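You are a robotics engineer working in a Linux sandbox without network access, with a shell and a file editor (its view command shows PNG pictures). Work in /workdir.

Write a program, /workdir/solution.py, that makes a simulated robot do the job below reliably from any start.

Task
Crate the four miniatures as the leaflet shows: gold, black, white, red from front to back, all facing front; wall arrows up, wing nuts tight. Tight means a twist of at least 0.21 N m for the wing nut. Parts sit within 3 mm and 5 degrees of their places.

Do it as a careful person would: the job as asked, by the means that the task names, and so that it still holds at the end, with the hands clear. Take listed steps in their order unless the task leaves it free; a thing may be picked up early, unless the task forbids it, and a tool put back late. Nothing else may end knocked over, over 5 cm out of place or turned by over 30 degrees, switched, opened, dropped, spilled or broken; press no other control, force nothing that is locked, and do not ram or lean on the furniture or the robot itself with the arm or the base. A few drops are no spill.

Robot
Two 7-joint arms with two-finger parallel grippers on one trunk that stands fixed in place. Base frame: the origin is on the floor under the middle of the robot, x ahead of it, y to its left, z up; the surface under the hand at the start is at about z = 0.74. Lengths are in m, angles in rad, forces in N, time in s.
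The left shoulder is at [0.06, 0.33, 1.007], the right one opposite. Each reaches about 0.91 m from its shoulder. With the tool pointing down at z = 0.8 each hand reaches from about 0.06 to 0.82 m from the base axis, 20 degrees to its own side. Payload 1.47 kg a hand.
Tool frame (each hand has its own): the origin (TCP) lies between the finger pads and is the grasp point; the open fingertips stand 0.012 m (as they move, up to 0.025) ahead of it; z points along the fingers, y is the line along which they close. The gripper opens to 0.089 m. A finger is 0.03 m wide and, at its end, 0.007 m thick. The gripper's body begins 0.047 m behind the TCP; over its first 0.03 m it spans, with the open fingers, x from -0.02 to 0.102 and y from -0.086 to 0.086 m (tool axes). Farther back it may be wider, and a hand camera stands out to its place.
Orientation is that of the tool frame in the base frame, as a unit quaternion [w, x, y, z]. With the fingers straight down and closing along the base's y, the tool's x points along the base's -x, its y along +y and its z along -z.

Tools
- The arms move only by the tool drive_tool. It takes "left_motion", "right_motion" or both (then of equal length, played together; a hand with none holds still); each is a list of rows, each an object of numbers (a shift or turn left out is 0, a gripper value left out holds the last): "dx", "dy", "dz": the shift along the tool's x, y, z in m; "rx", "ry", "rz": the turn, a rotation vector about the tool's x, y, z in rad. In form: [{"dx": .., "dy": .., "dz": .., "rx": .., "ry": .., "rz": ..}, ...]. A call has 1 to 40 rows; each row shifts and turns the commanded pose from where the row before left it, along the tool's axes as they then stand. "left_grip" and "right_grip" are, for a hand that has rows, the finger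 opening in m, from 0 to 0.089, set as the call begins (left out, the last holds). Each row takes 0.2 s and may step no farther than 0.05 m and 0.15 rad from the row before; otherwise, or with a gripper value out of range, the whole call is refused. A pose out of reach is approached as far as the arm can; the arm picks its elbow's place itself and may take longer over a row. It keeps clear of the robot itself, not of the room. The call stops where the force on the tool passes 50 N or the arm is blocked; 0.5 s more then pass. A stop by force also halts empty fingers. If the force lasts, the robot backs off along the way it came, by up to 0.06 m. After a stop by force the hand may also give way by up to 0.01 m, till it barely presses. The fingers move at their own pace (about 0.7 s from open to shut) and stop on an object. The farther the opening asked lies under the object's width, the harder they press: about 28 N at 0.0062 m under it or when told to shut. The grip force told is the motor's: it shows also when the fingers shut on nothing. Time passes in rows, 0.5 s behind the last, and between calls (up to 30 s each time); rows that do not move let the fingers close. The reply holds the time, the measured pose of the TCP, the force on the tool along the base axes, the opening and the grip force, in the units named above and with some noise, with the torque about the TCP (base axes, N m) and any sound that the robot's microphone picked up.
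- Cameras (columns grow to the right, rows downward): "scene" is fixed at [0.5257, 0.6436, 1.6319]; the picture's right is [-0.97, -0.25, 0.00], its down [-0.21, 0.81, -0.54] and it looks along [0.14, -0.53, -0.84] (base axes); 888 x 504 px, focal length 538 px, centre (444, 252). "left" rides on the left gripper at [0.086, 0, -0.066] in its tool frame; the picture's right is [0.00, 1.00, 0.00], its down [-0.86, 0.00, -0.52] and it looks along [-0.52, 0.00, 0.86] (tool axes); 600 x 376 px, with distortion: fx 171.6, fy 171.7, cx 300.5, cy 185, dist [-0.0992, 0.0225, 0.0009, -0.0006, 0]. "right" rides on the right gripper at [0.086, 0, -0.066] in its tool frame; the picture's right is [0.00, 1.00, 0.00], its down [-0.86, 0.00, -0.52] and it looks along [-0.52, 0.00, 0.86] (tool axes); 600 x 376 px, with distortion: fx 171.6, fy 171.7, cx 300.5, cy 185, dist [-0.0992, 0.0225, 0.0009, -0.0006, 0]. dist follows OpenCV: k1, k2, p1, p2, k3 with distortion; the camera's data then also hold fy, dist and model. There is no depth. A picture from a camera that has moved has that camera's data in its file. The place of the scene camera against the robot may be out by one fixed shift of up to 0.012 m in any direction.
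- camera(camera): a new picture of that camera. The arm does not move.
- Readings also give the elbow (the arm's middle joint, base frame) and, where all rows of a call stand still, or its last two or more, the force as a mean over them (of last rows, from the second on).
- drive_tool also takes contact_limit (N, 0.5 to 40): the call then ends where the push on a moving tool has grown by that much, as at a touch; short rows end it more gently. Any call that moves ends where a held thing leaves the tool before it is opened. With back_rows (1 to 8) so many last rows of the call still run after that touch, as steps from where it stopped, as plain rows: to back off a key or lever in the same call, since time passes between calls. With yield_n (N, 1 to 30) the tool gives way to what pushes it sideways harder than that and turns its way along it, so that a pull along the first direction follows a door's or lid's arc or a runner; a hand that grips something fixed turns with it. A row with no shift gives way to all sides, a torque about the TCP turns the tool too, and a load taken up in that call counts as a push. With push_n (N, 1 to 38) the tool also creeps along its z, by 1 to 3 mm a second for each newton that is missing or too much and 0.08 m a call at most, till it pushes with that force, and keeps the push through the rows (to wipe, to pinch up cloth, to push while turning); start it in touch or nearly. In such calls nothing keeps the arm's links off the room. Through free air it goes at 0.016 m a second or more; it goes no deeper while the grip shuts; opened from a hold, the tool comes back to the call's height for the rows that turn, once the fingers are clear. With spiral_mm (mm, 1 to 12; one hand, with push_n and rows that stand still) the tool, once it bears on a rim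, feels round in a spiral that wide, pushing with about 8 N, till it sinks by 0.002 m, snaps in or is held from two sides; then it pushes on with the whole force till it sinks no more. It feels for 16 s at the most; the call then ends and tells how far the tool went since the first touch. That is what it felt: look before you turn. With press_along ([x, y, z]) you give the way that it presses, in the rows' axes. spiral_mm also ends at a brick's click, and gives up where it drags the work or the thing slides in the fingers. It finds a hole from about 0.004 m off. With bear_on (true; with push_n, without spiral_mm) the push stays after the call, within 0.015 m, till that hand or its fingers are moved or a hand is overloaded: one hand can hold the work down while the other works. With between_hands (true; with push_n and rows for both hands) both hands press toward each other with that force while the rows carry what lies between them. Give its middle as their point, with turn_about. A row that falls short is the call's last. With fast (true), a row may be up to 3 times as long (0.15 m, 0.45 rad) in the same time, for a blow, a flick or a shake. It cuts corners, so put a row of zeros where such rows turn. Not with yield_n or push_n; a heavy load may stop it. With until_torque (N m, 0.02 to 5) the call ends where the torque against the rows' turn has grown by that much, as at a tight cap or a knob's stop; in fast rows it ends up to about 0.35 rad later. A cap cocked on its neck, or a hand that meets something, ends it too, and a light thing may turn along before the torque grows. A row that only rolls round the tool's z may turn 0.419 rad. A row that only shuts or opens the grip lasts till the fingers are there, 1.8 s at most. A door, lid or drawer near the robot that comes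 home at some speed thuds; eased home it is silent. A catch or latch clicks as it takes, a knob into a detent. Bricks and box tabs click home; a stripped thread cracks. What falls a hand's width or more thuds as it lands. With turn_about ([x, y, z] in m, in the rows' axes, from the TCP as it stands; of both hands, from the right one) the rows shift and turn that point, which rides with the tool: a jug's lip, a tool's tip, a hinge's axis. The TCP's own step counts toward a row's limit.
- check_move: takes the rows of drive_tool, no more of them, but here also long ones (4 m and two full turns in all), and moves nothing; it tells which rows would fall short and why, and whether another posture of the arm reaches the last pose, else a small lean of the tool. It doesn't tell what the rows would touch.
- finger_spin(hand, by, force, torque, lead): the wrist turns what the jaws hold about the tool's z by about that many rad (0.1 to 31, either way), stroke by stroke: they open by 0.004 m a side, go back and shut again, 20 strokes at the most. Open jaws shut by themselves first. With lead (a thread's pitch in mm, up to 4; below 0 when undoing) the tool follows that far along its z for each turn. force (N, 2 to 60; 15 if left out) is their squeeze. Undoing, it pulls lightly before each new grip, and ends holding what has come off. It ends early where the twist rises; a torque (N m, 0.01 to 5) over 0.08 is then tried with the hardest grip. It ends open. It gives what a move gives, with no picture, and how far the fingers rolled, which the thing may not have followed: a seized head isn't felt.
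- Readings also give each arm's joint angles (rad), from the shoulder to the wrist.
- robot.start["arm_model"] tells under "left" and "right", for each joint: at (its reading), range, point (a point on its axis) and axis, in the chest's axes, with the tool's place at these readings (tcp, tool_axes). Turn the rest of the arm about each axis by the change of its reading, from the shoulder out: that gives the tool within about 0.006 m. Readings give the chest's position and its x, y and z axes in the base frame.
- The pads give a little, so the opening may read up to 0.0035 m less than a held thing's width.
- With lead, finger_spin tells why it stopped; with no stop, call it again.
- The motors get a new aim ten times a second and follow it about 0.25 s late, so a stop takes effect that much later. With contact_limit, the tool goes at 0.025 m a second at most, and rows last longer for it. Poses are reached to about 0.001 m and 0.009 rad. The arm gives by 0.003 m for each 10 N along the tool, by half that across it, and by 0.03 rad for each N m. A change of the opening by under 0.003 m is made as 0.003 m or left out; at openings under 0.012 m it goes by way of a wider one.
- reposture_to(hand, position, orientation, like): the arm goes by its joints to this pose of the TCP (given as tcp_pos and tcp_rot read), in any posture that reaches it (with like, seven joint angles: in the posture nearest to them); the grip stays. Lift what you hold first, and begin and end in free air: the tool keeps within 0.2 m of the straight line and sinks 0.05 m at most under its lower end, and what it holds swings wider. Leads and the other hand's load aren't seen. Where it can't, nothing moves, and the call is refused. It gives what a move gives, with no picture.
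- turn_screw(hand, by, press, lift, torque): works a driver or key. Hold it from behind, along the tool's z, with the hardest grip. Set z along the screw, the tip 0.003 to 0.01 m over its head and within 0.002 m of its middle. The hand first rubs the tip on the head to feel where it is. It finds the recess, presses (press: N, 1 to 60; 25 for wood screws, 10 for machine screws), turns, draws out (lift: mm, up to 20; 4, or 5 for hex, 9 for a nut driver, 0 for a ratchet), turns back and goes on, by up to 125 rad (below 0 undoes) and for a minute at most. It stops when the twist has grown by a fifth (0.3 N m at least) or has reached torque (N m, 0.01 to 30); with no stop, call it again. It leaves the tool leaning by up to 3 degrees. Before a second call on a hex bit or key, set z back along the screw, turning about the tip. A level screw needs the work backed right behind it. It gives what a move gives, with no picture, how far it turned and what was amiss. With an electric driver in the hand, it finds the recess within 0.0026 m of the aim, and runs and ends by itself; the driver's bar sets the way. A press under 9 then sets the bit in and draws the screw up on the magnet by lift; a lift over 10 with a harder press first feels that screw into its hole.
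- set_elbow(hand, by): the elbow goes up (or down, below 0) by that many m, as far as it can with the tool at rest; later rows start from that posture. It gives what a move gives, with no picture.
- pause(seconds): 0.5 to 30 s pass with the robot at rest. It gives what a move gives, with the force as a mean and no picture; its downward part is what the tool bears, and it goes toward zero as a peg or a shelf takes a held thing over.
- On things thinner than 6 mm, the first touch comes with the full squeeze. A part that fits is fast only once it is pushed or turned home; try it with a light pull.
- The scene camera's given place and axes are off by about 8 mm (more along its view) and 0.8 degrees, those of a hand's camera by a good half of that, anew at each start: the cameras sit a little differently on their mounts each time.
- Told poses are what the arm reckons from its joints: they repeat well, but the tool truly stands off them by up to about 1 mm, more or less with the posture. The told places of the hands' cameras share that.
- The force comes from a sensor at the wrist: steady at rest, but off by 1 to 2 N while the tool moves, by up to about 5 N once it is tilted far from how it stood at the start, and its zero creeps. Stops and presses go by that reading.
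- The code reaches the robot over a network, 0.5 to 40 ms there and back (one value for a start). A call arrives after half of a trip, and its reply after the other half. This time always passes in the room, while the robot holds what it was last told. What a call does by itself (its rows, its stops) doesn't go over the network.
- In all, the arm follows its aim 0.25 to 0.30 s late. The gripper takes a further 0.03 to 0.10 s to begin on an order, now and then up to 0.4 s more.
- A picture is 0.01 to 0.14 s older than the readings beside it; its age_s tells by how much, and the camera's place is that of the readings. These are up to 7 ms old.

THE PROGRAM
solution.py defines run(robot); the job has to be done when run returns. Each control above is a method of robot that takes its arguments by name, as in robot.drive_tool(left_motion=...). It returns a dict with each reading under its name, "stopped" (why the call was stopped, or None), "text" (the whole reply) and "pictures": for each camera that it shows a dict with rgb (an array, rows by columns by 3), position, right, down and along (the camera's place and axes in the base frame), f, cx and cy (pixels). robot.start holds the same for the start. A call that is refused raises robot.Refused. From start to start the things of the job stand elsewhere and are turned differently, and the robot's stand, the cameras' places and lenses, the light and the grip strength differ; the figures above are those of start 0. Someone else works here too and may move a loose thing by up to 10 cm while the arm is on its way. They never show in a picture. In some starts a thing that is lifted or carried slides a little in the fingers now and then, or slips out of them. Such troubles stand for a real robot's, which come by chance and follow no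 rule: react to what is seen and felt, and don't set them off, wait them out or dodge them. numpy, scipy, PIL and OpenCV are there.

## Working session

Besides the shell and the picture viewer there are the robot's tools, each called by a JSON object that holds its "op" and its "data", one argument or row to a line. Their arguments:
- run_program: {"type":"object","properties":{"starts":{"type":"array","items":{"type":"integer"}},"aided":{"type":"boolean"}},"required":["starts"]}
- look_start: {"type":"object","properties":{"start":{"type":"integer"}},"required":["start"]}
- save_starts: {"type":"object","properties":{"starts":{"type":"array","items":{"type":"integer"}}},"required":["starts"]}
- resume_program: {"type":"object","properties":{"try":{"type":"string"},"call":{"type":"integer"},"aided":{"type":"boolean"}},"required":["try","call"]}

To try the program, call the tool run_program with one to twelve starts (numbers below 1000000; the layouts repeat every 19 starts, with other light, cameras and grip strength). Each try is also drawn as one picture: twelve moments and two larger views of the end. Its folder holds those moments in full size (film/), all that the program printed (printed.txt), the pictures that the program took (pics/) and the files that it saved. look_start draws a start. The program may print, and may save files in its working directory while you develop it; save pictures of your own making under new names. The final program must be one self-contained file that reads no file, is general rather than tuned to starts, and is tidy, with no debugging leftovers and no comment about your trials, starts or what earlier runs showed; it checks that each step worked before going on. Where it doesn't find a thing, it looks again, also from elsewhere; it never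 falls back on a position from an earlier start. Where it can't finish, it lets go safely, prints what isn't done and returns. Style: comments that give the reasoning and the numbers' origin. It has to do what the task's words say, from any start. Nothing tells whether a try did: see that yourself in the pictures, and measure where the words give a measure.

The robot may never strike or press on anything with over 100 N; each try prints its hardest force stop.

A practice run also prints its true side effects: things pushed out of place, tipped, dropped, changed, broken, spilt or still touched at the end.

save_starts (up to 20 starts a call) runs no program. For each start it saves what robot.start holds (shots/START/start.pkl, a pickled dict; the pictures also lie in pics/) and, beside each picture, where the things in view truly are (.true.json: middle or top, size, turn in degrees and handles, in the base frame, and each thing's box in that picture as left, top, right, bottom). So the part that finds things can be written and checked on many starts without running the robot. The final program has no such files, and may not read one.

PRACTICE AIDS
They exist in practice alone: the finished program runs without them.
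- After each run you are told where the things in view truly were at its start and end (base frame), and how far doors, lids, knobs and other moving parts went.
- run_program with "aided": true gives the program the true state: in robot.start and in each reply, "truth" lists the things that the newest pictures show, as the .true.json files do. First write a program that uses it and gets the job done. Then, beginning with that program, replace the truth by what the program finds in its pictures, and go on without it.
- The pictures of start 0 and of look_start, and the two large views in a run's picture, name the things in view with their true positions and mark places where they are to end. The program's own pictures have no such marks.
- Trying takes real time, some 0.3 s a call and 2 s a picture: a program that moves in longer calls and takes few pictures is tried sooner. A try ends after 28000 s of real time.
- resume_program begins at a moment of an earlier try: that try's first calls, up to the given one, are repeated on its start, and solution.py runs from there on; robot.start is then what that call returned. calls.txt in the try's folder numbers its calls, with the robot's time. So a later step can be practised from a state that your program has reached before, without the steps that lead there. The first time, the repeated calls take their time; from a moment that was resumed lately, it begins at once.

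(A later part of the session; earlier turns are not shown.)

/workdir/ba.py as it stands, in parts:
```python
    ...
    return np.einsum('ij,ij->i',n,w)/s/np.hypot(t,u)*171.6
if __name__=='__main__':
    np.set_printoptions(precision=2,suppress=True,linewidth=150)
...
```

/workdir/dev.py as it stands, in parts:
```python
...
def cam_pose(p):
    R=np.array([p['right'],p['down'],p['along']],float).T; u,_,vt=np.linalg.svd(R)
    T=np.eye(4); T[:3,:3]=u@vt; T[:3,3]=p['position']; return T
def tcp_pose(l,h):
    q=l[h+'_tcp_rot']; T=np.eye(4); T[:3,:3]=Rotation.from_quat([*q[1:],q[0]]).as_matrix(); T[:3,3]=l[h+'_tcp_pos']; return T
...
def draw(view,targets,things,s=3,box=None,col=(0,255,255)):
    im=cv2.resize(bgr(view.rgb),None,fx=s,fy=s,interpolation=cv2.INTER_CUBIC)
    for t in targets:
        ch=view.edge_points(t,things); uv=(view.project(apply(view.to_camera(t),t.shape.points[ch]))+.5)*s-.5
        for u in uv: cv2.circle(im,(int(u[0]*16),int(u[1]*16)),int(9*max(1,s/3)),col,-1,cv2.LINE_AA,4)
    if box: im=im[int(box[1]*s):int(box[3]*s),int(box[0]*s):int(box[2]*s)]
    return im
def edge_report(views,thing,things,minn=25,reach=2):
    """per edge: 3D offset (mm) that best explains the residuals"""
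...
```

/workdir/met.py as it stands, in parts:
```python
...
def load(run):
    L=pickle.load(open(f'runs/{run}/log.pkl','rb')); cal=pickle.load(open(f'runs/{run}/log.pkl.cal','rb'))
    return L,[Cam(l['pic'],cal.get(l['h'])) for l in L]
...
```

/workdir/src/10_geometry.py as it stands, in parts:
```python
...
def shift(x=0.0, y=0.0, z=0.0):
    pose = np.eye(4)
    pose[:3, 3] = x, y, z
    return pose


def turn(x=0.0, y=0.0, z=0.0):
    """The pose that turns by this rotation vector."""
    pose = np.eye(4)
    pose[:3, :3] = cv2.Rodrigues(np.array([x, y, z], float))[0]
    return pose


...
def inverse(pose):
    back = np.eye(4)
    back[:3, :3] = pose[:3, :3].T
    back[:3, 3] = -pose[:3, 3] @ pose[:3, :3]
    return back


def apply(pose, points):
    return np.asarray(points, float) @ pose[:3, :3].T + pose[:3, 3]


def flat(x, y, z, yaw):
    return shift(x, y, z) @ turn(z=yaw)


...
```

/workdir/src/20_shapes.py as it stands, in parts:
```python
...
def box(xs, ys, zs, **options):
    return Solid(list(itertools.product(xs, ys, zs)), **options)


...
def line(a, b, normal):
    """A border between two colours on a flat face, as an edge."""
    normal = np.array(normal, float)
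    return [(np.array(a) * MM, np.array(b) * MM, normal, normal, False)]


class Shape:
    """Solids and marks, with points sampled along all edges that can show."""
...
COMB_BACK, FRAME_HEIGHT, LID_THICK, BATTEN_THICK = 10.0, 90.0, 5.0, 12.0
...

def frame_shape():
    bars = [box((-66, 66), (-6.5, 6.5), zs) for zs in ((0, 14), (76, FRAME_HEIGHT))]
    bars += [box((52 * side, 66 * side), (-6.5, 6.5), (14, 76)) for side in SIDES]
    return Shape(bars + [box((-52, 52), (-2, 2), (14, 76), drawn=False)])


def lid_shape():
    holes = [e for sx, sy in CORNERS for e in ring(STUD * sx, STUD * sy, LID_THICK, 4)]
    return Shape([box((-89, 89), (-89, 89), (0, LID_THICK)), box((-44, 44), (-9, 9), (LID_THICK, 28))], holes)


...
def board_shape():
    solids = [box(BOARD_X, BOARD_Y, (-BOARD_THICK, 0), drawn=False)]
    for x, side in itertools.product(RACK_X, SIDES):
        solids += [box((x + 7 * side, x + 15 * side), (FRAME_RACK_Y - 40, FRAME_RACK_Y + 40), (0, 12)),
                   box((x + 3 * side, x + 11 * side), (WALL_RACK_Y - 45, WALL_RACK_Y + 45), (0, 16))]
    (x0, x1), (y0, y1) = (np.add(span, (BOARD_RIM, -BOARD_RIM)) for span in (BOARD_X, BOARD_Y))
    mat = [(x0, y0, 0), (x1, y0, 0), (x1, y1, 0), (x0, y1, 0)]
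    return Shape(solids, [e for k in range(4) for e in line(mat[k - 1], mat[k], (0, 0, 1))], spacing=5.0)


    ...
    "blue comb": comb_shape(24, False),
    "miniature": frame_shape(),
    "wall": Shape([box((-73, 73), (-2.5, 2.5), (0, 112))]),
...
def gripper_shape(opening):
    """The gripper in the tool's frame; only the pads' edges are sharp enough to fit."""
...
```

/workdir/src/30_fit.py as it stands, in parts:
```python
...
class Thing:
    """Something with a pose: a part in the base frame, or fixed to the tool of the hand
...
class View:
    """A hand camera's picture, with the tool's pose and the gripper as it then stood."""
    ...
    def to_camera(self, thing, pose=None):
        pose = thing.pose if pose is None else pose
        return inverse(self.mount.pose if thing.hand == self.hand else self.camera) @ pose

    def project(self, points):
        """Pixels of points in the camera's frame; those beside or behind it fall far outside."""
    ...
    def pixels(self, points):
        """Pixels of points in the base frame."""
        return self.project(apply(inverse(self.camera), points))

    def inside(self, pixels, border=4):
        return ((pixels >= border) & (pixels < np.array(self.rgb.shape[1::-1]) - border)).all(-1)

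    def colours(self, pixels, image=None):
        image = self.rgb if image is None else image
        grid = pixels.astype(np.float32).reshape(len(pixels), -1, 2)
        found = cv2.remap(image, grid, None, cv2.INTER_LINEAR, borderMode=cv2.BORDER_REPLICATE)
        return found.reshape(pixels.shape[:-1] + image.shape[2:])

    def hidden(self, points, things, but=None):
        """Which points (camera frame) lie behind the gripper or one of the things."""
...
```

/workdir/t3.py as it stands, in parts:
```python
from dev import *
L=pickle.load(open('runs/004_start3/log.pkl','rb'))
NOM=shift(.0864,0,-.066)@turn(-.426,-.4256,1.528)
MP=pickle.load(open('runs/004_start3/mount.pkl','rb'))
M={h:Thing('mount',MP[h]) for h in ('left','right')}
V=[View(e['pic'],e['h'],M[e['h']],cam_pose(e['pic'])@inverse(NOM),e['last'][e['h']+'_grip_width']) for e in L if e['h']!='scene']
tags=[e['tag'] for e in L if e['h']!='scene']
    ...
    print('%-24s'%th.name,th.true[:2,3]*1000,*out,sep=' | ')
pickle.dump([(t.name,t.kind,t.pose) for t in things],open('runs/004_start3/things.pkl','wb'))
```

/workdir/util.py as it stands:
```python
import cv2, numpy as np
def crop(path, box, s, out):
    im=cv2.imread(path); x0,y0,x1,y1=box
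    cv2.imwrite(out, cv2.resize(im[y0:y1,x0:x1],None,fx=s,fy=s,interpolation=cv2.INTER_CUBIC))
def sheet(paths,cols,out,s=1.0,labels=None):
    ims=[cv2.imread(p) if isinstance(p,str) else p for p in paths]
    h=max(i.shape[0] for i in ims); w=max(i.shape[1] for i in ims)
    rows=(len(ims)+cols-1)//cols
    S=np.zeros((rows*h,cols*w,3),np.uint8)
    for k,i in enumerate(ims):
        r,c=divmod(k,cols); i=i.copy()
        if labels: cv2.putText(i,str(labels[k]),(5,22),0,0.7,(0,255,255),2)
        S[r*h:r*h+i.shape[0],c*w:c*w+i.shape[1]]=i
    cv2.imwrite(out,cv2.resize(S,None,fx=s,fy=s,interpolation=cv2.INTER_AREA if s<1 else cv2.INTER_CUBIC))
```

```bash
cd /workdir; cat > t4.py <<'EOF'
from dev import *
L=pickle.load(open('runs/004_start3/log.pkl','rb'))
NOM=shift(.0864,0,-.066)@turn(-.426,-.4256,1.528)
MP=pickle.load(open('runs/004_start3/mount.pkl','rb'))
M={h:Thing('mount',MP[h]) for h in ('left','right')}
V=[View(e['pic'],e['h'],M[e['h']],cam_pose(e['pic'])@inverse(NOM),e['last'][e['h']+'_grip_width']) for e in L if e['h']!='scene']
things=[]
for n,k,p in pickle.load(open('runs/004_start3/things.pkl','rb')):
    t=Thing(k,p); t.name=n; things.append(t)
    if k=='miniature': t.pose=flat({'gold':.467,'blac':.307,'whit':.547,'red ':.387}[n[:4]],.17,.749,-np.pi/2)
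    if k=='board': t.pose=flat(.487,-.015,.749,0)
if __name__=='__main__':
  for t in things:
    if t.name.startswith(('red','white')) or t.kind=='board':
        print(t.name)
        for p,a,d,sd,n,w in edge_report(V,t,things,100,3): print(p,a,'d',d,'sd',sd,n,round(w,2))
  ims=[draw(V[i],[t for t in things if t.kind in('miniature','board')],things,s=3)[:750,300:1500] for i in (22,23)]
  cv2.imwrite('v/a.png',np.vstack(ims))
EOF
python t4.py
```

```text
white framed miniature
[ 0.  -6.5  0. ] [-1.  0.  0.] d [-0.    0.33  0.96] sd [1.   0.15 0.53] 397 0.65
[66.  0.  0.] [ 0. -1.  0.] d [ 0.15  0.   -0.26] sd [0.29 1.   0.66] 152 0.58
[66.  -6.5  7. ] [ 0.  0. -1.] d [-0.4   0.25 -0.  ] sd [0.29 0.2  1.  ] 179 0.51
[-66.   -6.5   7. ] [ 0.  0. -1.] d [0.37 0.21 0.  ] sd [0.38 0.21 1.  ] 120 0.68
[-0.  -6.5 14. ] [-1.  0.  0.] d [-0.   -0.61  0.86] sd [1.   0.13 0.37] 953 0.43
[66.   6.5  7. ] [0. 0. 1.] d [0.04 0.45 0.  ] sd [0.37 0.25 1.  ] 139 0.55
[ 0.   6.5 14. ] [1. 0. 0.] d [0.   0.07 0.03] sd [1.   0.15 0.92] 242 0.53
[-0.   6.5 76. ] [-1.  0.  0.] d [-0.   -0.44 -1.37] sd [1.   0.17 0.84] 199 0.75
[-0.  -6.5 76. ] [-1.  0.  0.] d [-0.    0.35 -0.94] sd [1.   0.16 0.41] 798 0.23
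[66.  -6.5 83. ] [ 0.  0. -1.] d [-0.87  0.09  0.  ] sd [0.27 0.15 1.  ] 170 0.44
[ 0.  -6.5 90. ] [-1.  0.  0.] d [ 0.   -0.16 -1.73] sd [1.   0.04 0.15] 1329 0.62
[66.   6.5 83. ] [0. 0. 1.] d [ 0.14  0.11 -0.  ] sd [0.24 0.16 1.  ] 144 0.66
[66. -0. 90.] [0. 1. 0.] d [ 0.53 -0.    0.09] sd [0.2  1.   0.33] 164 0.71
[-66.   0.  90.] [ 0. -1.  0.] d [ 0.17 -0.    0.03] sd [0.32 1.   0.29] 125 0.8
[ 0.   6.5 90. ] [1. 0. 0.] d [0.   0.3  0.11] sd [1.   0.05 0.12] 1309 0.81
[-66.   -6.5  45. ] [ 0.  0. -1.] d [ 0.58  0.05 -0.  ] sd [0.21 0.1  1.  ] 465 0.6
[-52.   -6.5  45. ] [ 0.  0. -1.] d [ 0.27  0.01 -0.  ] sd [0.24 0.16 1.  ] 479 0.26
[-66.    6.5  45. ] [0. 0. 1.] d [-0.07  0.32  0.  ] sd [0.26 0.15 1.  ] 156 0.79
[-52.    6.5  45. ] [ 0.  0. -1.] d [-0.43 -0.35  0.  ] sd [0.9  0.18 1.  ] 168 0.69
[66.  -6.5 45. ] [ 0.  0. -1.] d [-0.79  0.09 -0.  ] sd [0.13 0.08 1.  ] 709 0.49
[52.  -6.5 45. ] [ 0.  0. -1.] d [ 0.07 -0.1   0.  ] sd [0.19 0.12 1.  ] 579 0.33
[66.   6.5 45. ] [0. 0. 1.] d [ 0.46  0.19 -0.  ] sd [0.16 0.1  1.  ] 570 0.62
red framed miniature
[0.  6.5 0. ] [-1.  0.  0.] d [-0.    0.07  0.12] sd [1.   0.21 0.48] 432 0.84
[66.  0.  0.] [ 0. -1.  0.] d [ 0.21 -0.   -0.23] sd [0.24 1.   0.42] 111 0.77
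[66.  -6.5  7. ] [ 0.  0. -1.] d [-0.15  0.53  0.  ] sd [0.29 0.3  1.  ] 103 0.69
[66.   6.5  7. ] [0. 0. 1.] d [ 0.62  0.05 -0.  ] sd [0.28 0.25 1.  ] 142 0.48
[-66.    6.5   7. ] [ 0.  0. -1.] d [ 0.31 -0.37 -0.  ] sd [0.36 0.25 1.  ] 157 0.82
[ 0.   6.5 14. ] [1. 0. 0.] d [-0.    0.37  0.82] sd [1.   0.15 0.32] 1120 0.52
[-0.   6.5 76. ] [-1.  0.  0.] d [-0.   -0.3   0.29] sd [1.   0.14 0.24] 843 0.65
[ 0.  -6.5 90. ] [-1.  0.  0.] d [ 0.    0.05 -1.44] sd [1.   0.06 0.15] 1258 0.45
[66.   6.5 83. ] [0. 0. 1.] d [ 0.44 -0.13 -0.  ] sd [0.22 0.2  1.  ] 131 0.63
[66. -0. 90.] [0. 1. 0.] d [ 0.52 -0.   -0.32] sd [0.15 1.   0.22] 121 0.55
[-66.    6.5  83. ] [ 0.  0. -1.] d [ 0.25 -0.18 -0.  ] sd [0.29 0.25 1.  ] 115 0.64
[-66.   0.  90.] [ 0. -1.  0.] d [ 0.13  0.   -0.14] sd [0.23 1.   0.22] 145 0.67
[ 0.   6.5 90. ] [1. 0. 0.] d [-0.    0.33  0.1 ] sd [1.   0.05 0.1 ] 1305 0.8
[-66.    6.5  45. ] [0. 0. 1.] d [ 0.3  -0.26  0.  ] sd [0.17 0.13 1.  ] 556 0.71
[-52.    6.5  45. ] [ 0.  0. -1.] d [-0.57  0.15  0.  ] sd [0.2  0.12 1.  ] 619 0.53
[66.  -6.5 45. ] [ 0.  0. -1.] d [-0.24  0.42 -0.  ] sd [0.13 0.13 1.  ] 400 0.64
[66.   6.5 45. ] [0. 0. 1.] d [0.65 0.11 0.  ] sd [0.12 0.13 1.  ] 575 0.6
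[52.   6.5 45. ] [ 0.  0. -1.] d [1.27 0.05 0.  ] sd [0.17 0.14 1.  ] 578 0.43
board
[-165.  185.    0.] [ 0. -1.  0.] d [0.24 0.   0.37] sd [0.2  1.   0.46] 243 0.8
[-165.  185.   12.] [0. 1. 0.] d [ 0.17 -0.    1.2 ] sd [0.17 1.   0.42] 288 0.78
[-173.  185.   12.] [ 0. -1.  0.] d [0.86 0.   1.42] sd [0.21 1.   0.37] 336 0.81
[-169.  350.    0.] [ 0. -1.  0.] d [-0.42 -0.   -0.06] sd [0.24 1.   0.53] 233 0.56
[-169.  350.   16.] [0. 1. 0.] d [-0.17 -0.    1.89] sd [0.2  1.   0.48] 320 0.45
[-177.  350.   16.] [ 0. -1.  0.] d [ 0.14 -0.    1.15] sd [0.21 1.   0.43] 364 0.56
[-85. 185.   0.] [ 0. -1.  0.] d [-0.08  0.   -0.49] sd [0.2  1.   0.48] 517 0.85
[-85. 145.   6.] [ 0.  0. -1.] d [ 0.08 -0.42  0.  ] sd [0.31 0.37 1.  ] 108 0.72
[-85. 185.  12.] [0. 1. 0.] d [ 0.04 -0.    0.78] sd [0.13 1.   0.33] 610 0.85
[-93. 185.  12.] [ 0. -1.  0.] d [ 0.92 -0.    1.82] sd [0.18 1.   0.42] 566 0.6
[-89. 350.   0.] [ 0. -1.  0.] d [-0.3  -0.   -0.44] sd [0.27 1.   0.58] 306 0.71
[-89. 305.   8.] [ 0.  0. -1.] d [ 0.09 -0.   -0.  ] sd [0.24 0.47 1.  ] 102 0.81
[-89. 350.  16.] [0. 1. 0.] d [-0.27  0.    2.09] sd [0.14 1.   0.45] 429 0.49
[-97. 350.  16.] [ 0. -1.  0.] d [ 0.52 -0.    2.5 ] sd [0.18 1.   0.41] 419 0.62
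[-35. 185.   0.] [ 0. -1.  0.] d [ 0.44 -0.   -0.25] sd [0.23 1.   0.82] 157 0.51
[-35. 185.  12.] [0. 1. 0.] d [ 0.14 -0.    0.73] sd [0.12 1.   0.56] 229 0.81
[-27. 185.  12.] [ 0. -1.  0.] d [-0.33  0.    0.92] sd [0.2  1.   0.76] 169 0.91
[-31. 350.   0.] [ 0. -1.  0.] d [0.45 0.   0.14] sd [0.25 1.   0.85] 150 0.61
[-31. 350.  16.] [0. 1. 0.] d [ 0.56 -0.    1.  ] sd [0.22 1.   0.84] 174 0.58
[-23. 350.  16.] [ 0. -1.  0.] d [-0.35  0.    0.59] sd [0.24 1.   0.84] 168 0.72
[ -5. 185.   0.] [ 0. -1.  0.] d [ 0.    0.   -0.27] sd [0.21 1.   0.7 ] 291 0.77
[ -5. 185.  12.] [0. 1. 0.] d [-0.05  0.    0.63] sd [0.1  1.   0.48] 477 0.89
[-13. 185.  12.] [ 0. -1.  0.] d [-0.06  0.   -0.66] sd [0.14 1.   0.52] 489 0.62
[ -9. 350.   0.] [ 0. -1.  0.] d [0.08 0.   0.21] sd [0.25 1.   0.77] 191 0.75
[ -9. 350.  16.] [0. 1. 0.] d [-0.25  0.    1.92] sd [0.14 1.   0.63] 339 0.62
[-17. 350.  16.] [ 0. -1.  0.] d [0.05 0.   0.86] sd [0.19 1.   0.62] 300 0.78
[ 45. 185.   0.] [ 0. -1.  0.] d [ 0.84  0.   -1.12] sd [0.17 1.   0.42] 448 0.56
[ 45. 185.  12.] [0. 1. 0.] d [ 0.2  -0.    1.09] sd [0.1  1.   0.38] 525 0.8
[ 53. 185.  12.] [ 0. -1.  0.] d [-0.6  -0.    0.88] sd [0.14 1.   0.4 ] 465 0.66
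[ 49. 350.   0.] [ 0. -1.  0.] d [ 0.49  0.   -0.38] sd [0.23 1.   0.62] 296 0.64
[ 49. 350.  16.] [0. 1. 0.] d [0.12 0.   2.28] sd [0.16 1.   0.58] 342 0.6
[ 57. 350.  16.] [ 0. -1.  0.] d [-0.58 -0.    2.59] sd [0.19 1.   0.59] 318 0.7
[ 75. 185.  12.] [0. 1. 0.] d [ 0.17 -0.    0.12] sd [0.15 1.   0.9 ] 127 0.84
[ 67. 185.  12.] [ 0. -1.  0.] d [-0.19 -0.   -0.24] sd [0.2  1.   0.95] 123 0.56
[ 71. 350.  16.] [0. 1. 0.] d [-0.22 -0.    0.09] sd [0.18 1.   0.94] 132 0.84
[ 63. 350.  16.] [ 0. -1.  0.] d [0.26 0.   0.36] sd [0.22 1.   0.96] 108 0.76
[-206.   -0.    0.] [ 0. -1.  0.] d [0.31 0.   0.26] sd [0.17 1.   0.26] 1919 0.16
[ -52. -424.    0.] [1. 0. 0.] d [-0.    0.49  0.05] sd [1.   0.51 0.37] 558 0.68
[102.   0.   0.] [0. 1. 0.] d [ 1.86  0.   -1.14] sd [0.1  1.   0.27] 4502 0.15
[-52. 424.   0.] [-1.  0.  0.] d [ 0.   -1.07 -0.32] sd [1.   0.37 0.28] 691 0.41
```

View /workdir/v/a.png

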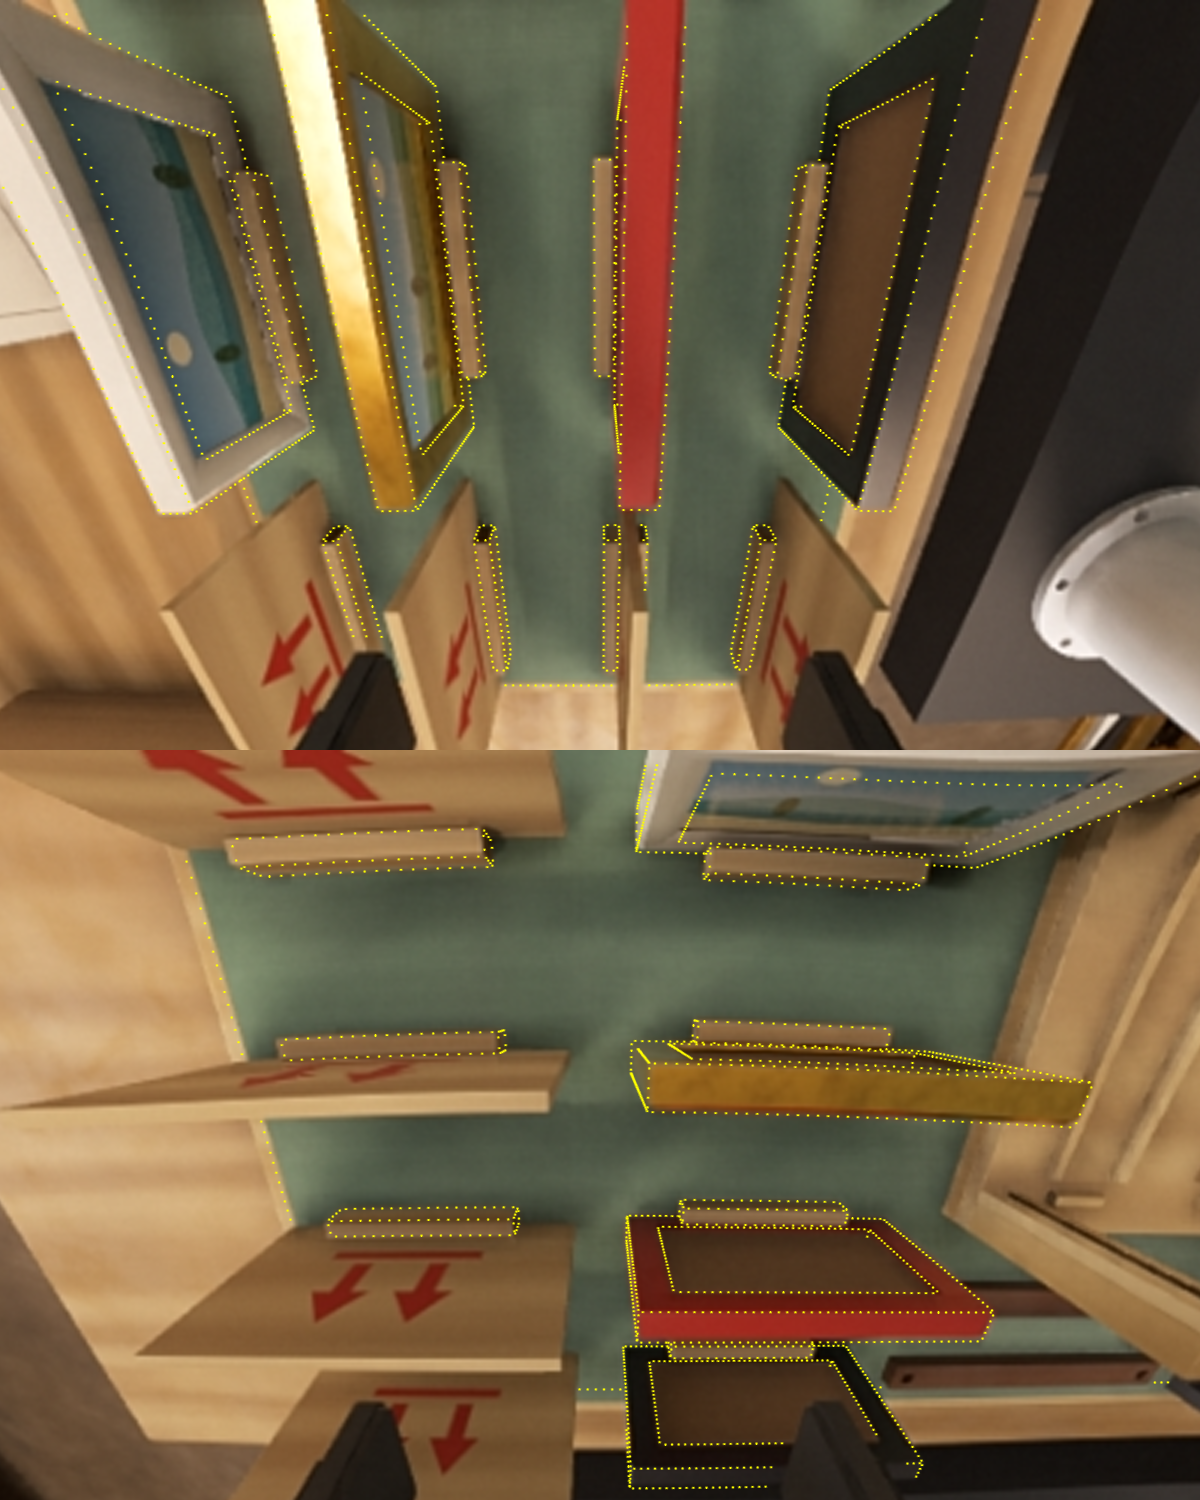

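```bash
cd /workdir; python - <<'EOF'
import pickle,json,glob
s=pickle.load(open('shots/3/start.pkl','rb'))
print(s['arm_model']['left'])
print(list(s))
for i in range(19):
    s=pickle.load(open('shots/%d/start.pkl'%i,'rb'))
    print(i,s['left_tcp_pos'],s['left_tcp_rot'],s['right_tcp_pos'],s['right_tcp_rot'],s['chest position'])
L=pickle.load(open('runs/005_start3/log.pkl','rb'))
print([(i,e['tag'],e['h']) for i,e in enumerate(L)])
EOF
cat met.py geo.py | head -70
```

```text
{'at': [0.477, -0.08238, 0.04887, 1.99945, 0.00332, 1.22417, -2.61712], 'range': [[-3.05433, 3.05433], [-2.02458, 2.05949], [-3.05433, 3.05433], [-0.05236, 3.15905], [-3.05433, 3.05433], [-1.65806, 3.10669], [-3.05433, 3.05433]], 'point': [[0.06, 0.33, 0.0], [0.06, 0.33, 0.0], [0.0386, 0.3411, 0.292], [0.0838, 0.3148, 0.2963], [0.3853, 0.1401, 0.2529], [0.3853, 0.1401, 0.2529], [0.4512, 0.1021, 0.1559]], 'axis': [[0.0, 0.0, -1.0], [0.4591, 0.8884, 0.0], [0.0731, -0.0378, -0.9966], [0.5019, 0.8649, 0.004], [-0.8143, 0.4709, 0.3395], [0.5009, 0.8655, 0.0009], [-0.0006, -0.0007, 1.0]], 'slides': [False, False, False, False, False, False, False], 'tcp': [0.4512, 0.1022, 0.0062], 'tool_axes': [[-1.0, 0.0001, -0.0006], [0.0001, 1.0, 0.0007], [0.0006, 0.0007, -1.0]]}
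['stopped', 'text', 'time', 'left_tcp_pos', 'left_tcp_rot', 'left_contact_force', 'left_moment', 'left_grip_width', 'left_gripper_force', 'left_joint angles', 'left_elbow', 'right_tcp_pos', 'right_tcp_rot', 'right_contact_force', 'right_moment', 'right_grip_width', 'right_gripper_force', 'right_joint angles', 'right_elbow', 'chest position', 'chest axes', 'pictures', 'arm_model']
0 [0.4472, 0.2277, 1.017] [0.0, 0.0, 1.0, 0.0] [0.3629, -0.1473, 1.0999] [0.0, -0.001, 1.0, 0.0] [0.0001, 0.0002, 1.007]
1 [0.5794, 0.3092, 1.0135] [0.001, -0.001, 1.0, 0.0] [0.3585, -0.1569, 1.0917] [0.0, -0.001, 1.0, 0.0] [-0.0001, -0.0001, 1.0071]
2 [0.3664, 0.139, 1.1143] [0.0, 0.0, 1.0, 0.001] [0.3391, -0.1955, 1.1155] [0.0, 0.0, 1.0, 0.0] [-0.0, -0.0001, 1.0069]
3 [0.4512, 0.1023, 1.0129] [0.0, 0.0, 1.0, 0.0] [0.4133, -0.2913, 1.0445] [0.0, -0.001, 1.0, -0.002] [0.0, -0.0001, 1.0069]
4 [0.3675, 0.135, 1.0768] [0.001, 0.001, 1.0, 0.001] [0.4374, -0.1523, 1.0463] [-0.001, 0.001, 1.0, 0.001] [-0.0001, -0.0001, 1.007]
5 [0.4218, 0.1893, 1.05] [-0.001, 0.0, 1.0, 0.001] [0.3778, -0.1016, 1.1133] [0.0, -0.001, 1.0, 0.0] [-0.0002, -0.0001, 1.0069]
6 [0.4262, 0.1809, 1.0677] [0.001, -0.001, 1.0, 0.0] [0.3792, -0.1009, 1.0799] [0.001, 0.001, 1.0, -0.001] [-0.0, -0.0, 1.007]
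7 [0.3662, 0.1384, 1.0786] [0.0, 0.0, 1.0, 0.0] [0.3537, -0.1666, 1.1176] [-0.001, 0.0, 1.0, 0.001] [0.0001, -0.0001, 1.0072]
8 [0.4411, 0.1407, 1.0629] [0.0, -0.001, 1.0, 0.0] [0.4309, -0.1694, 1.0532] [0.001, 0.0, 1.0, -0.001] [-0.0, -0.0, 1.007]
9 [0.4214, 0.1913, 1.0201] [0.0, 0.0, 1.0, 0.0] [0.3386, -0.1957, 1.1151] [0.0, 0.001, 1.0, 0.0] [-0.0001, -0.0, 1.0069]
10 [0.409, 0.2165, 1.0299] [0.0, -0.001, 1.0, 0.0] [0.3725, -0.1219, 1.0936] [0.0, 0.0, 1.0, 0.0] [-0.0001, 0.0001, 1.007]
11 [0.4319, 0.1667, 1.0334] [0.0, 0.0, 1.0, 0.0] [0.3699, -0.1284, 1.1045] [0.0, -0.001, 1.0, 0.0] [-0.0002, -0.0, 1.007]
12 [0.4303, 0.172, 1.0695] [0.0, -0.001, 1.0, 0.0] [0.392, -0.2457, 1.082] [0.0, -0.001, 1.0, 0.0] [-0.0, -0.0001, 1.007]
13 [0.3573, 0.1601, 1.1132] [0.0, 0.0, 1.0, 0.0] [0.4277, -0.1768, 1.031] [0.0, 0.0, 1.0, 0.0] [0.0001, -0.0001, 1.0069]
14 [0.3726, 0.1201, 1.1189] [0.0, 0.0, 1.0, 0.001] [0.36, -0.1533, 1.0955] [0.001, 0.0, 1.0, 0.001] [0.0, -0.0, 1.0068]
15 [0.3578, 0.1593, 1.1128] [0.0, -0.001, 1.0, 0.0] [0.3787, -0.0998, 1.1094] [0.0, 0.0, 1.0, 0.001] [-0.0001, -0.0, 1.0069]
16 [0.4331, 0.2534, 1.0306] [0.001, -0.002, 1.0, 0.0] [0.4251, -0.1831, 1.0651] [0.0, 0.001, 1.0, 0.0] [-0.0001, 0.0001, 1.007]
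17 [0.4307, 0.1697, 1.0311] [0.0, 0.0, 1.0, 0.0] [0.3581, -0.1575, 1.1055] [0.001, 0.001, 1.0, 0.001] [0.0001, -0.0001, 1.007]
18 [0.4031, 0.2276, 1.0969] [0.0, 0.0, 1.0, 0.0] [0.3709, -0.1259, 1.1134] [0.0, 0.0, 1.0, 0.0] [0.0002, -0.0001, 1.007]
[(0, 'post', 'right'), (1, 'post', 'right'), (2, 'post', 'right'), (3, 'post', 'right'), (4, 'post', 'right'), (5, 'nuts', 'right'), (6, 'nuts', 'right'), (7, 'nuts', 'right'), (8, 'nuts', 'right'), (9, 'nuts', 'right'), (10, 'nuts', 'right'), (11, 'combs', 'right'), (12, 'combs', 'right'), (13, 'combs', 'right'), (14, 'combs', 'right'), (15, 'combs', 'right'), (16, 'combs', 'right'), (17, 'combs', 'right'), (18, 'combs', 'right'), (19, 'grip', 'left'), (20, 'grip', 'left'), (21, 'grip', 'left'), (22, 'grip', 'left')]
from geo import *
from ba import gmask,tri
def load(run):
    L=pickle.load(open(f'runs/{run}/log.pkl','rb')); cal=pickle.load(open(f'runs/{run}/log.pkl.cal','rb'))
    return L,[Cam(l['pic'],cal.get(l['h'])) for l in L]
def grid(im,o,res,sx,sy,step=0.01):
    im=im.copy();h,w=im.shape[:2]
    for a in range(-100,100):
        u=(a*step-o[0])*sx/res
        if 0<=u<w: cv2.line(im,(int(round(u)),0),(int(round(u)),8),(0,255,255)); cv2.putText(im,'%d'%round(a*step*1000),(int(u)-10,20),0,.35,(0,255,255))
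        v=(a*step-o[1])*sy/res
        if 0<=v<h: cv2.line(im,(0,int(round(v))),(8,int(round(v))),(0,255,255)); cv2.putText(im,'%d'%round(a*step*1000),(10,int(v)+4),0,.35,(0,255,255))
    return im
def stack(cams,o,ex,ey,w,h,res):
    S=[]
    for c in cams:
        im=c.plane(o,ex,ey,w,h,res).astype(np.float32); keep=c.rgb; c.rgb=gmask(); m=c.plane(o,ex,ey,w,h,res); c.rgb=keep
        im[m<200]=np.nan; S.append(im)
    return np.array(S)
import numpy as np, cv2, pickle, json
from scipy.spatial.transform import Rotation as Rot
def q2R(q): return Rot.from_quat([q[1],q[2],q[3],q[0]]).as_matrix()
class Cam:
    def __init__(s,pic,corr=None):
        s.rgb=pic.get('rgb'); s.p=np.array(pic['position'],float)
        R=np.array([pic['right'],pic['down'],pic['along']],float).T
        u,_,vt=np.linalg.svd(R); s.R=u@vt
        s.f=np.array([pic['f'],pic.get('fy',pic['f'])]); s.c=np.array([pic['cx'],pic['cy']]); s.d=np.array(pic.get('dist',np.zeros(5)),float)
        if corr is not None:
            s.p=s.p+s.R@corr[:3]; s.R=s.R@Rot.from_rotvec(corr[3:6]).as_matrix()
    def proj(s,P):
        Q=(np.asarray(P,float)-s.p)@s.R; x=Q[...,0]/Q[...,2]; y=Q[...,1]/Q[...,2]
        k1,k2,p1,p2,k3=s.d; r2=x*x+y*y; k=1+r2*(k1+r2*(k2+r2*k3))
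        return np.stack([x*k+2*p1*x*y+p2*(r2+2*x*x),y*k+p1*(r2+2*y*y)+2*p2*x*y],-1)*s.f+s.c
    def ray(s,uv):
        m=(np.asarray(uv,float)-s.c)/s.f; x,y=m[...,0].copy(),m[...,1].copy(); k1,k2,p1,p2,k3=s.d
        for _ in range(40):
            r2=x*x+y*y; k=1+r2*(k1+r2*(k2+r2*k3))
            x=.5*x+.5*(m[...,0]-2*p1*x*y-p2*(r2+2*x*x))/k; y=.5*y+.5*(m[...,1]-p1*(r2+2*y*y)-2*p2*x*y)/k
        d=np.stack([x,y,np.ones_like(x)],-1)@s.R.T
        return d/np.linalg.norm(d,axis=-1,keepdims=True)
    def onz(s,uv,z):
        d=s.ray(uv); return s.p+d*((z-s.p[2])/d[...,2])[...,None]
    def plane(s,o,ex,ey,w,h,res):
        """picture of the plane: pixel (i,j) = o + i*res*ex + j*res*ey"""
        i,j=np.meshgrid(np.arange(w),np.arange(h))
        P=np.array(o)+i[...,None]*res*np.array(ex)+j[...,None]*res*np.array(ey)
        uv=s.proj(P).astype(np.float32); uv[((P-s.p)@s.R)[...,2]<0.005]=-99
        return cv2.remap(s.rgb,uv[...,0],uv[...,1],cv2.INTER_CUBIC)
def bgr(a): return cv2.cvtColor(a,cv2.COLOR_RGB2BGR)
```

```bash
cd /workdir; python - <<'EOF'
import re
s=open('src/20_shapes.py').read()
old=s[s.index('def frame_shape'):s.index('def lid_shape')]
new='''def frame_shape():
    """The picture faces -y.  On that side the moulding is rounded off; the back has a brown panel."""
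    panel = [(-53, 6.6, 14), (53, 6.6, 14), (53, 6.6, 76), (-53, 6.6, 76)]
    return Shape([box((-66, 66), (-5.6, 6.6), (0, FRAME_HEIGHT)), box((-62, 62), (-6.5, -5.6), (4, 86), drawn=False)],
                 [e for k in range(4) for e in line(panel[k - 1], panel[k], (0, 1, 0))])


'''
s=s.replace(old,new).replace("FRAME_RACK_Y + 40), (0, 12))","FRAME_RACK_Y + 40), (0, 13))").replace("WALL_RACK_Y + 45), (0, 16))","WALL_RACK_Y + 45), (0, 19))")
open('src/20_shapes.py','w').write(s)
EOF
cat > t5.py <<'EOF'
from t4 import *
L5=pickle.load(open('runs/005_start3/log.pkl','rb'))
ims=[]
for e in L5[19:]:
    v=View(e['pic'],'left',M['left'],cam_pose(e['pic'])@inverse(NOM),.089)
    g=Thing('g',tcp_pose(e['last'],'right'),gripper_shape(e['last']['right_grip_width']))
    im=cv2.resize(bgr(v.rgb),None,fx=3,fy=3,interpolation=cv2.INTER_CUBIC)
    for so in g.shape.solids+[box((45,110),(-21,21),(-47,-90))]:
        P=v.pixels(apply(g.pose,so.corners)); 
        cv2.polylines(im,[cv2.convexHull(((P+.5)*3).astype(np.int32))],True,(0,255,255),1,cv2.LINE_AA)
    c=((v.pixels(apply(g.pose,[[.02,0,-.06]]))[0])*3).astype(int); c=np.clip(c,350,[1450,778])
    ims.append(im[c[1]-350:c[1]+350,c[0]-350:c[0]+350])
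sheet(ims,2,'v/a.png')
# board borders
b=things[-1]
for ax,vals,side in ((0,np.arange(-218,-200,1.),0),(0,np.arange(98,116,1.),0),(1,np.arange(-432,-418,1.),0),(1,np.arange(418,432,1.),0)):
    out=[]
    for a in vals:
        P=np.array([(a,t,0) for t in np.arange(-400,400,10.)] if ax==0 else [(t,a,0) for t in np.arange(-200,100,5.)])*MM
        cs=[]
        for v in V:
            Pc=apply(v.to_camera(b),P); uv=v.project(Pc); ok=v.inside(uv)&~v.hidden(Pc,things[:-1])&(np.linalg.norm(Pc,axis=1)<.35)
            if ok.any(): c=v.colours(uv[ok]); cs+=list((c[:,0]-c[:,1])/c.sum(1))
        out.append(np.median(cs) if cs else np.nan)
    print(ax,vals[0],np.round(np.array(out)*100))
EOF
python t5.py
```

```text
0 -218.0 [ 6.  5.  2. -1. -2. -3. -3. -3. -3. -3. -3. -3. -3. -3. -3. -3. -3. -3.]
0 98.0 [ 5.  7.  8.  8.  8.  8.  9. 10. 11. 12. 12. 12. 11. 11. 11. 11. 11. 11.]
1 -432.0 [13. 12. 11. 10. 10.  9.  9.  7.  6.  4.  2.  0. -1. -2.]
1 418.0 [-3. -2. -1.  1.  3.  5.  6.  7.  7.  7.  7.  8.  9. 10.]
```

View /workdir/v/a.png

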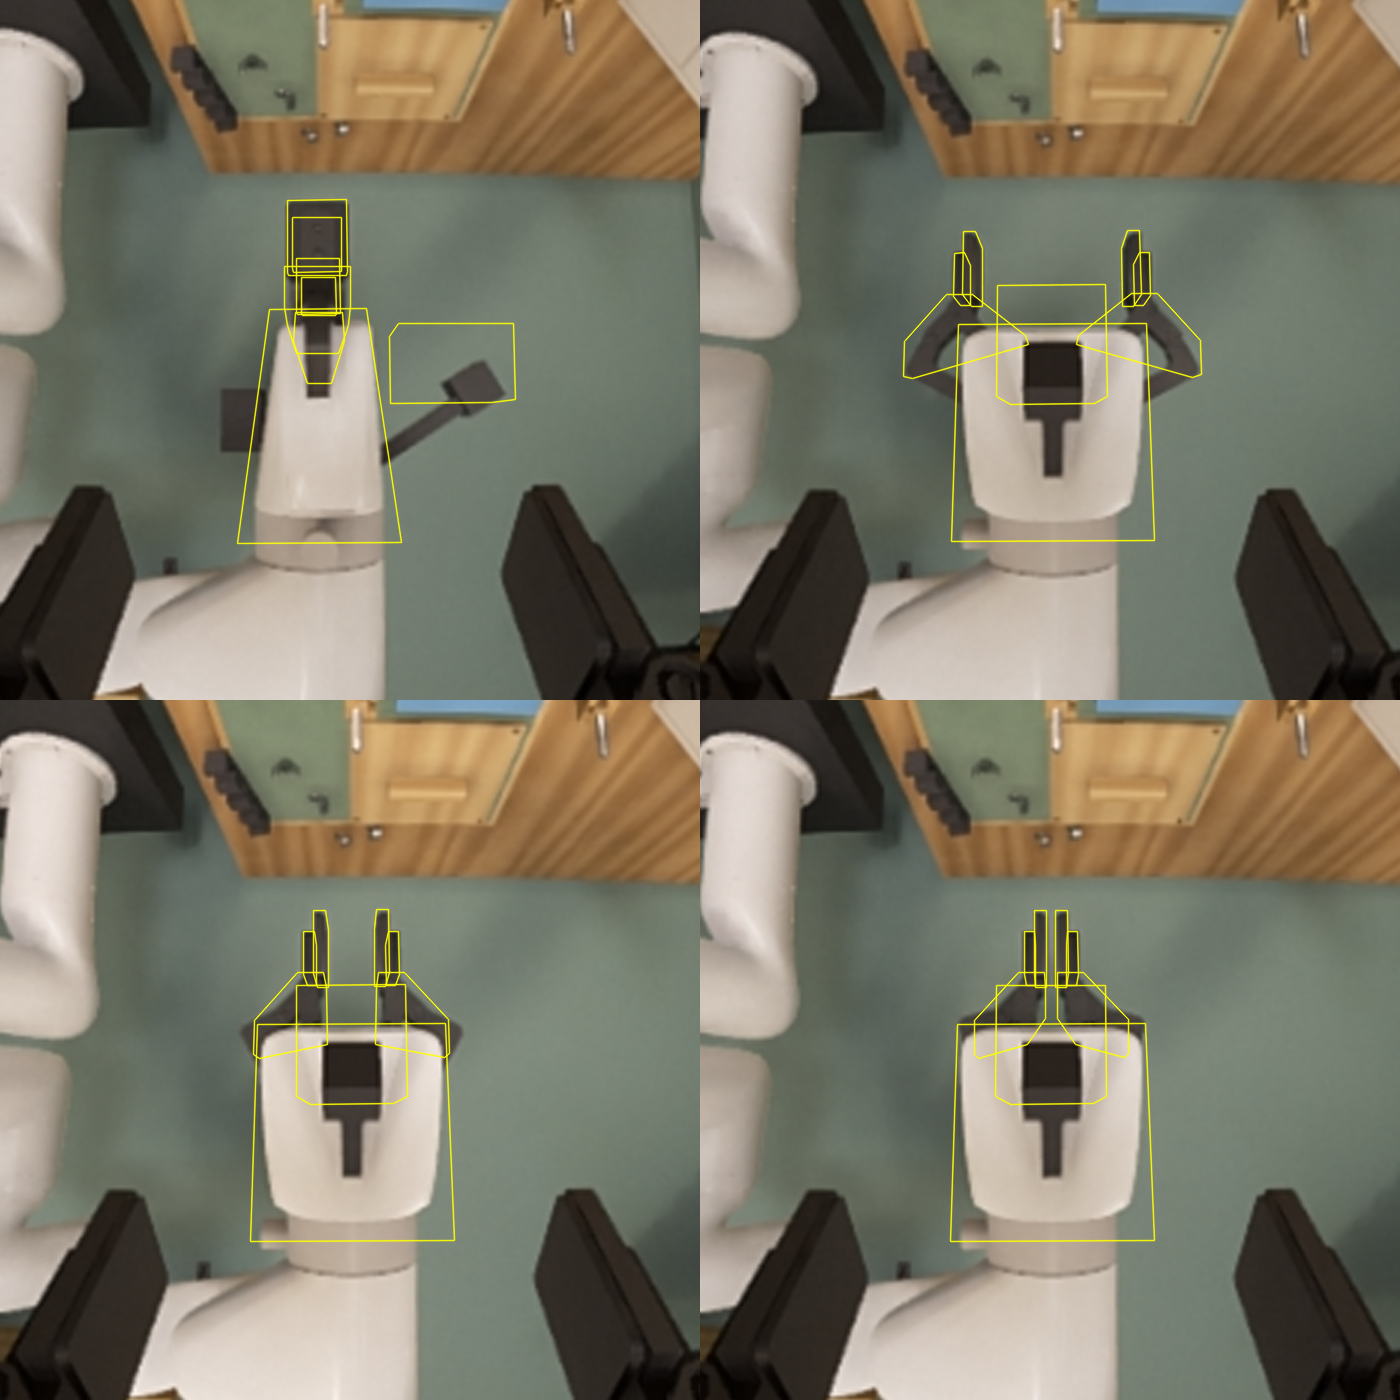

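```bash
cd /workdir; cat > t5.py <<'EOF'
from t4 import *
b=things[-1]
for ax,vals,z in ((0,np.arange(-228,-208,1.),0),(0,np.arange(88,108,1.),0),(1,np.arange(-436,-418,1.),0),(1,np.arange(418,436,1.),0)):
    out=[];br=[]
    for a in vals:
        P=np.array([(a,t,0) for t in np.arange(-400,400,10.)] if ax==0 else [(t,a,0) for t in np.arange(-200,90,5.)])*MM
        cs=[];bs=[]
        for v in V:
            Pc=apply(v.to_camera(b),P); uv=v.project(Pc); ok=v.inside(uv)&~v.hidden(Pc,things[:-1])&(np.linalg.norm(Pc,axis=1)<.27)
            if ok.any(): c=v.colours(uv[ok]); cs+=list((c[:,0]-c[:,1])/c.sum(1)); bs+=list(c.mean(1))
        out.append(np.median(cs) if cs else np.nan); br.append(np.median(bs))
    print(ax,vals[0],np.round(np.array(out)*100),np.round(br),sep='\n')
EOF
python t5.py
```

```text
0
-228.0
[12. 13. 13. 12. 10. 10. 10. 10. 10.  9.  8.  4.  0. -3. -4. -4. -4. -4. -4. -4.]
[102. 100.  99. 102. 122. 125. 124. 124. 122. 122. 122. 111.  95.  91.  92.  91.  91.  90.  90.  90.]
0
88.0
[-4. -4. -4. -3. -4. -4. -4. -4. -1.  3.  6.  7.  8.  8.  8.  8.  8. 11. 12. 12.]
[ 91.  88.  87.  83.  88.  85.  89.  89.  89. 118. 137. 139. 141. 141. 142. 142. 140. 104. 101. 103.]
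1
-436.0
[13. 13. 13. 13. 13. 13. 12. 11. 10. 10. 10. 10.  7.  5.  2. -1. -3. -4.]
[ 74.  74.  72.  70.  71.  73.  78.  91.  96. 101. 101. 101. 105.  99.  88.  82.  82.  84.]
1
418.0
[-3. -3. -3. -1.  3.  6.  8.  8.  8.  8.  8.  8.  9. 11. 10. nan nan nan]
[114. 117. 117. 117. 131. 152. 153. 153. 152. 152. 155. 162. 142. 129. 139.  nan  nan  nan]
numpy/_core/fromnumeric.py:3860: RuntimeWarning: Mean of empty slice.
  return _methods._mean(a, axis=axis, dtype=dtype,
numpy/_core/_methods.py:144: RuntimeWarning: invalid value encountered in scalar divide
  ret = ret.dtype.type(ret / rcount)
```

```bash
cd /workdir; python - <<'EOF'
import json,glob,numpy as np
for i in range(19):
    T={}
    for f in glob.glob('shots/%d/pics/*.true.json'%i):
        for t in json.load(open(f))['things']: T[(t['name'],tuple(t['centre']))]=t
    g=[t for t in T.values() if t['name'].startswith('gold')][0]; c=np.array(g['centre'][:2])+(.018,-.185)
    print(i,c.round(3),' '.join('%s(%d,%d|%d%s)'%(t['name'].replace('foam comb','').replace('lid batten','bat').replace('crate ','').replace('wing ','').strip(),*((np.array(t['centre'][:2])-c)*1000),t['yaw'],' t%d'%t['tilt'] if t['tilt'] else '') for t in sorted(T.values(),key=lambda t:t['name']) if 'mini' not in t['name'] and 'wall' not in t['name']), set((t['yaw'],t['tilt']) for t in T.values() if 'mini' in t['name'] or 'wall' in t['name']))
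EOF
```

```text
0 [0.635 0.035] black(-143,-135|-90) black(-207,-310|-7) blue(22,-135|-90) blue(22,-193|-90) lid(21,-403|90) bat(-136,0|0) bat(-227,-9|14 t16) nut(-36,-279|169 t90) {(-90.0, 0)}
1 [0.585 0.085] black(-142,-135|-90) black(-241,-310|-1) blue(22,-135|-90) blue(22,-193|-90) lid(71,-361|-94) bat(-135,0|0) bat(-187,0|0) nut(-72,-243|74 t90) {(-90.0, 0)}
2 [ 0.535 -0.015] black(-143,-135|-90) black(-240,-298|2) blue(22,-135|-90) blue(2,-213|-81) lid(77,-380|41) bat(-136,0|0) bat(-216,36|6) nut(-110,-485|120 t90) {(-90.0, 0)}
3 [ 0.485 -0.015] black(-143,-135|-90) black(-220,-347|-166) blue(21,-135|-90) blue(21,-193|-90) lid(1,-329|-90) bat(-136,0|0) bat(-188,0|0) nut(-54,-455|-83 t90) {(-90.0, 0)}
4 [0.585 0.085] black(-142,-135|-90) black(-209,-336|-27) blue(22,-135|-90) blue(22,-193|-90) lid(60,-346|12) bat(-135,0|0) bat(-187,0|0) nut(-74,-250|-162 t90) {(-90.0, 0)}
5 [0.485 0.085] black(-129,-83|11) black(-240,-393|165 t12) blue(21,-135|-90) blue(97,-199|-113) lid(-5,-387|125) bat(-141,107|-2) bat(-188,0|0) nut(-158,-255|0) {(-90.0, 0)}
6 [0.535 0.085] black(-143,-135|-90) black(-230,-262|12 t18) blue(22,-135|-90) blue(70,-231|81) lid(-5,-420|105) bat(-136,0|0) bat(-188,0|0) nut(-161,-368|78 t90) {(-90.0, 0)}
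7 [0.635 0.035] black(-143,-135|-90) black(-143,-193|-90) blue(22,-135|-90) blue(22,-193|-90) lid(80,-365|103) bat(-136,0|0) bat(-188,0|0) nut(-52,-437|-106 t84) {(-90.0, 0)}
8 [0.485 0.035] black(-143,-135|-90) black(-143,-193|-90) blue(21,-135|-90) blue(14,-212|94) lid(6,-361|-102) bat(-136,0|0) bat(-210,189|-179) nut(-154,-460|81 t90) {(-90.0, 0)}
9 [0.685 0.085] black(-143,-135|-90) black(-143,-193|-90) blue(21,-135|-90) blue(-184,-406|17) lid(96,-351|-149) bat(-145,15|166) bat(-210,-10|-1) nut(-110,-261|94 t90) {(-90.0, 0)}
10 [0.535 0.035] black(-143,-135|-90) black(-143,-193|-90) blue(22,-135|-90) blue(22,-193|-90) lid(-17,-424|-100) bat(-136,0|0) bat(-231,76|173 t21) nut(-47,-258|170 t90) {(-90.0, 0)}
11 [0.585 0.085] black(-142,-135|-90) black(10,-189|-92) blue(53,-136|84) blue(-198,-301|20) lid(45,-404|-78) bat(-135,0|0) bat(-187,0|0) nut(28,-269|-103 t90) {(-90.0, 0)}
12 [ 0.585 -0.015] black(-142,-135|-90) black(-142,-193|-90) blue(22,-135|-90) blue(22,-193|-90) lid(2,-329|-90) bat(-135,0|0) bat(-187,0|0) nut(-128,-350|10 t90) {(-90.0, 0)}
13 [0.535 0.085] black(-143,-135|-90) black(-190,-195|89) blue(22,-135|-90) blue(22,-193|-90) lid(87,-352|1) bat(-136,0|0) bat(-221,-17|-159) nut(-144,-442|48 t90) {(-90.0, 0)}
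14 [0.585 0.035] black(-142,-135|-90) black(-142,-193|-90) blue(22,-135|-90) blue(22,-193|-90) lid(77,-372|118) bat(-135,0|0) bat(-187,0|0) nut(-100,-339|-56 t90) {(-90.0, 0)}
15 [0.585 0.085] black(-142,-135|-90) black(-253,-228|8 t90) blue(71,-144|-93) blue(22,-193|-90) lid(52,-329|16) bat(-113,11|179) bat(-187,0|0) nut(-143,-284|-151 t90) {(-90.0, 0)}
16 [0.635 0.085] black(-143,-135|-90) black(-143,-193|-90) blue(47,-129|-97) blue(22,-193|-90) lid(-31,-345|175) bat(-136,0|0) bat(-188,0|0) nut(-158,-255|0) {(-90.0, 0)}
17 [0.585 0.035] black(-142,-135|-90) black(-228,-297|-21 t13) blue(22,-135|-90) blue(-22,-232|-54) lid(-4,-445|113 t4) bat(-135,0|0) bat(-187,0|0) nut(-157,-255|0) {(-90.0, 0)}
18 [0.635 0.085] black(-143,-135|-90) black(-143,-193|-90) blue(22,-135|-90) blue(56,-203|-91) lid(75,-394|-110) bat(-136,0|0) bat(-231,79|-170 t16) nut(-157,-288|69 t90) {(-90.0, 0)}
```

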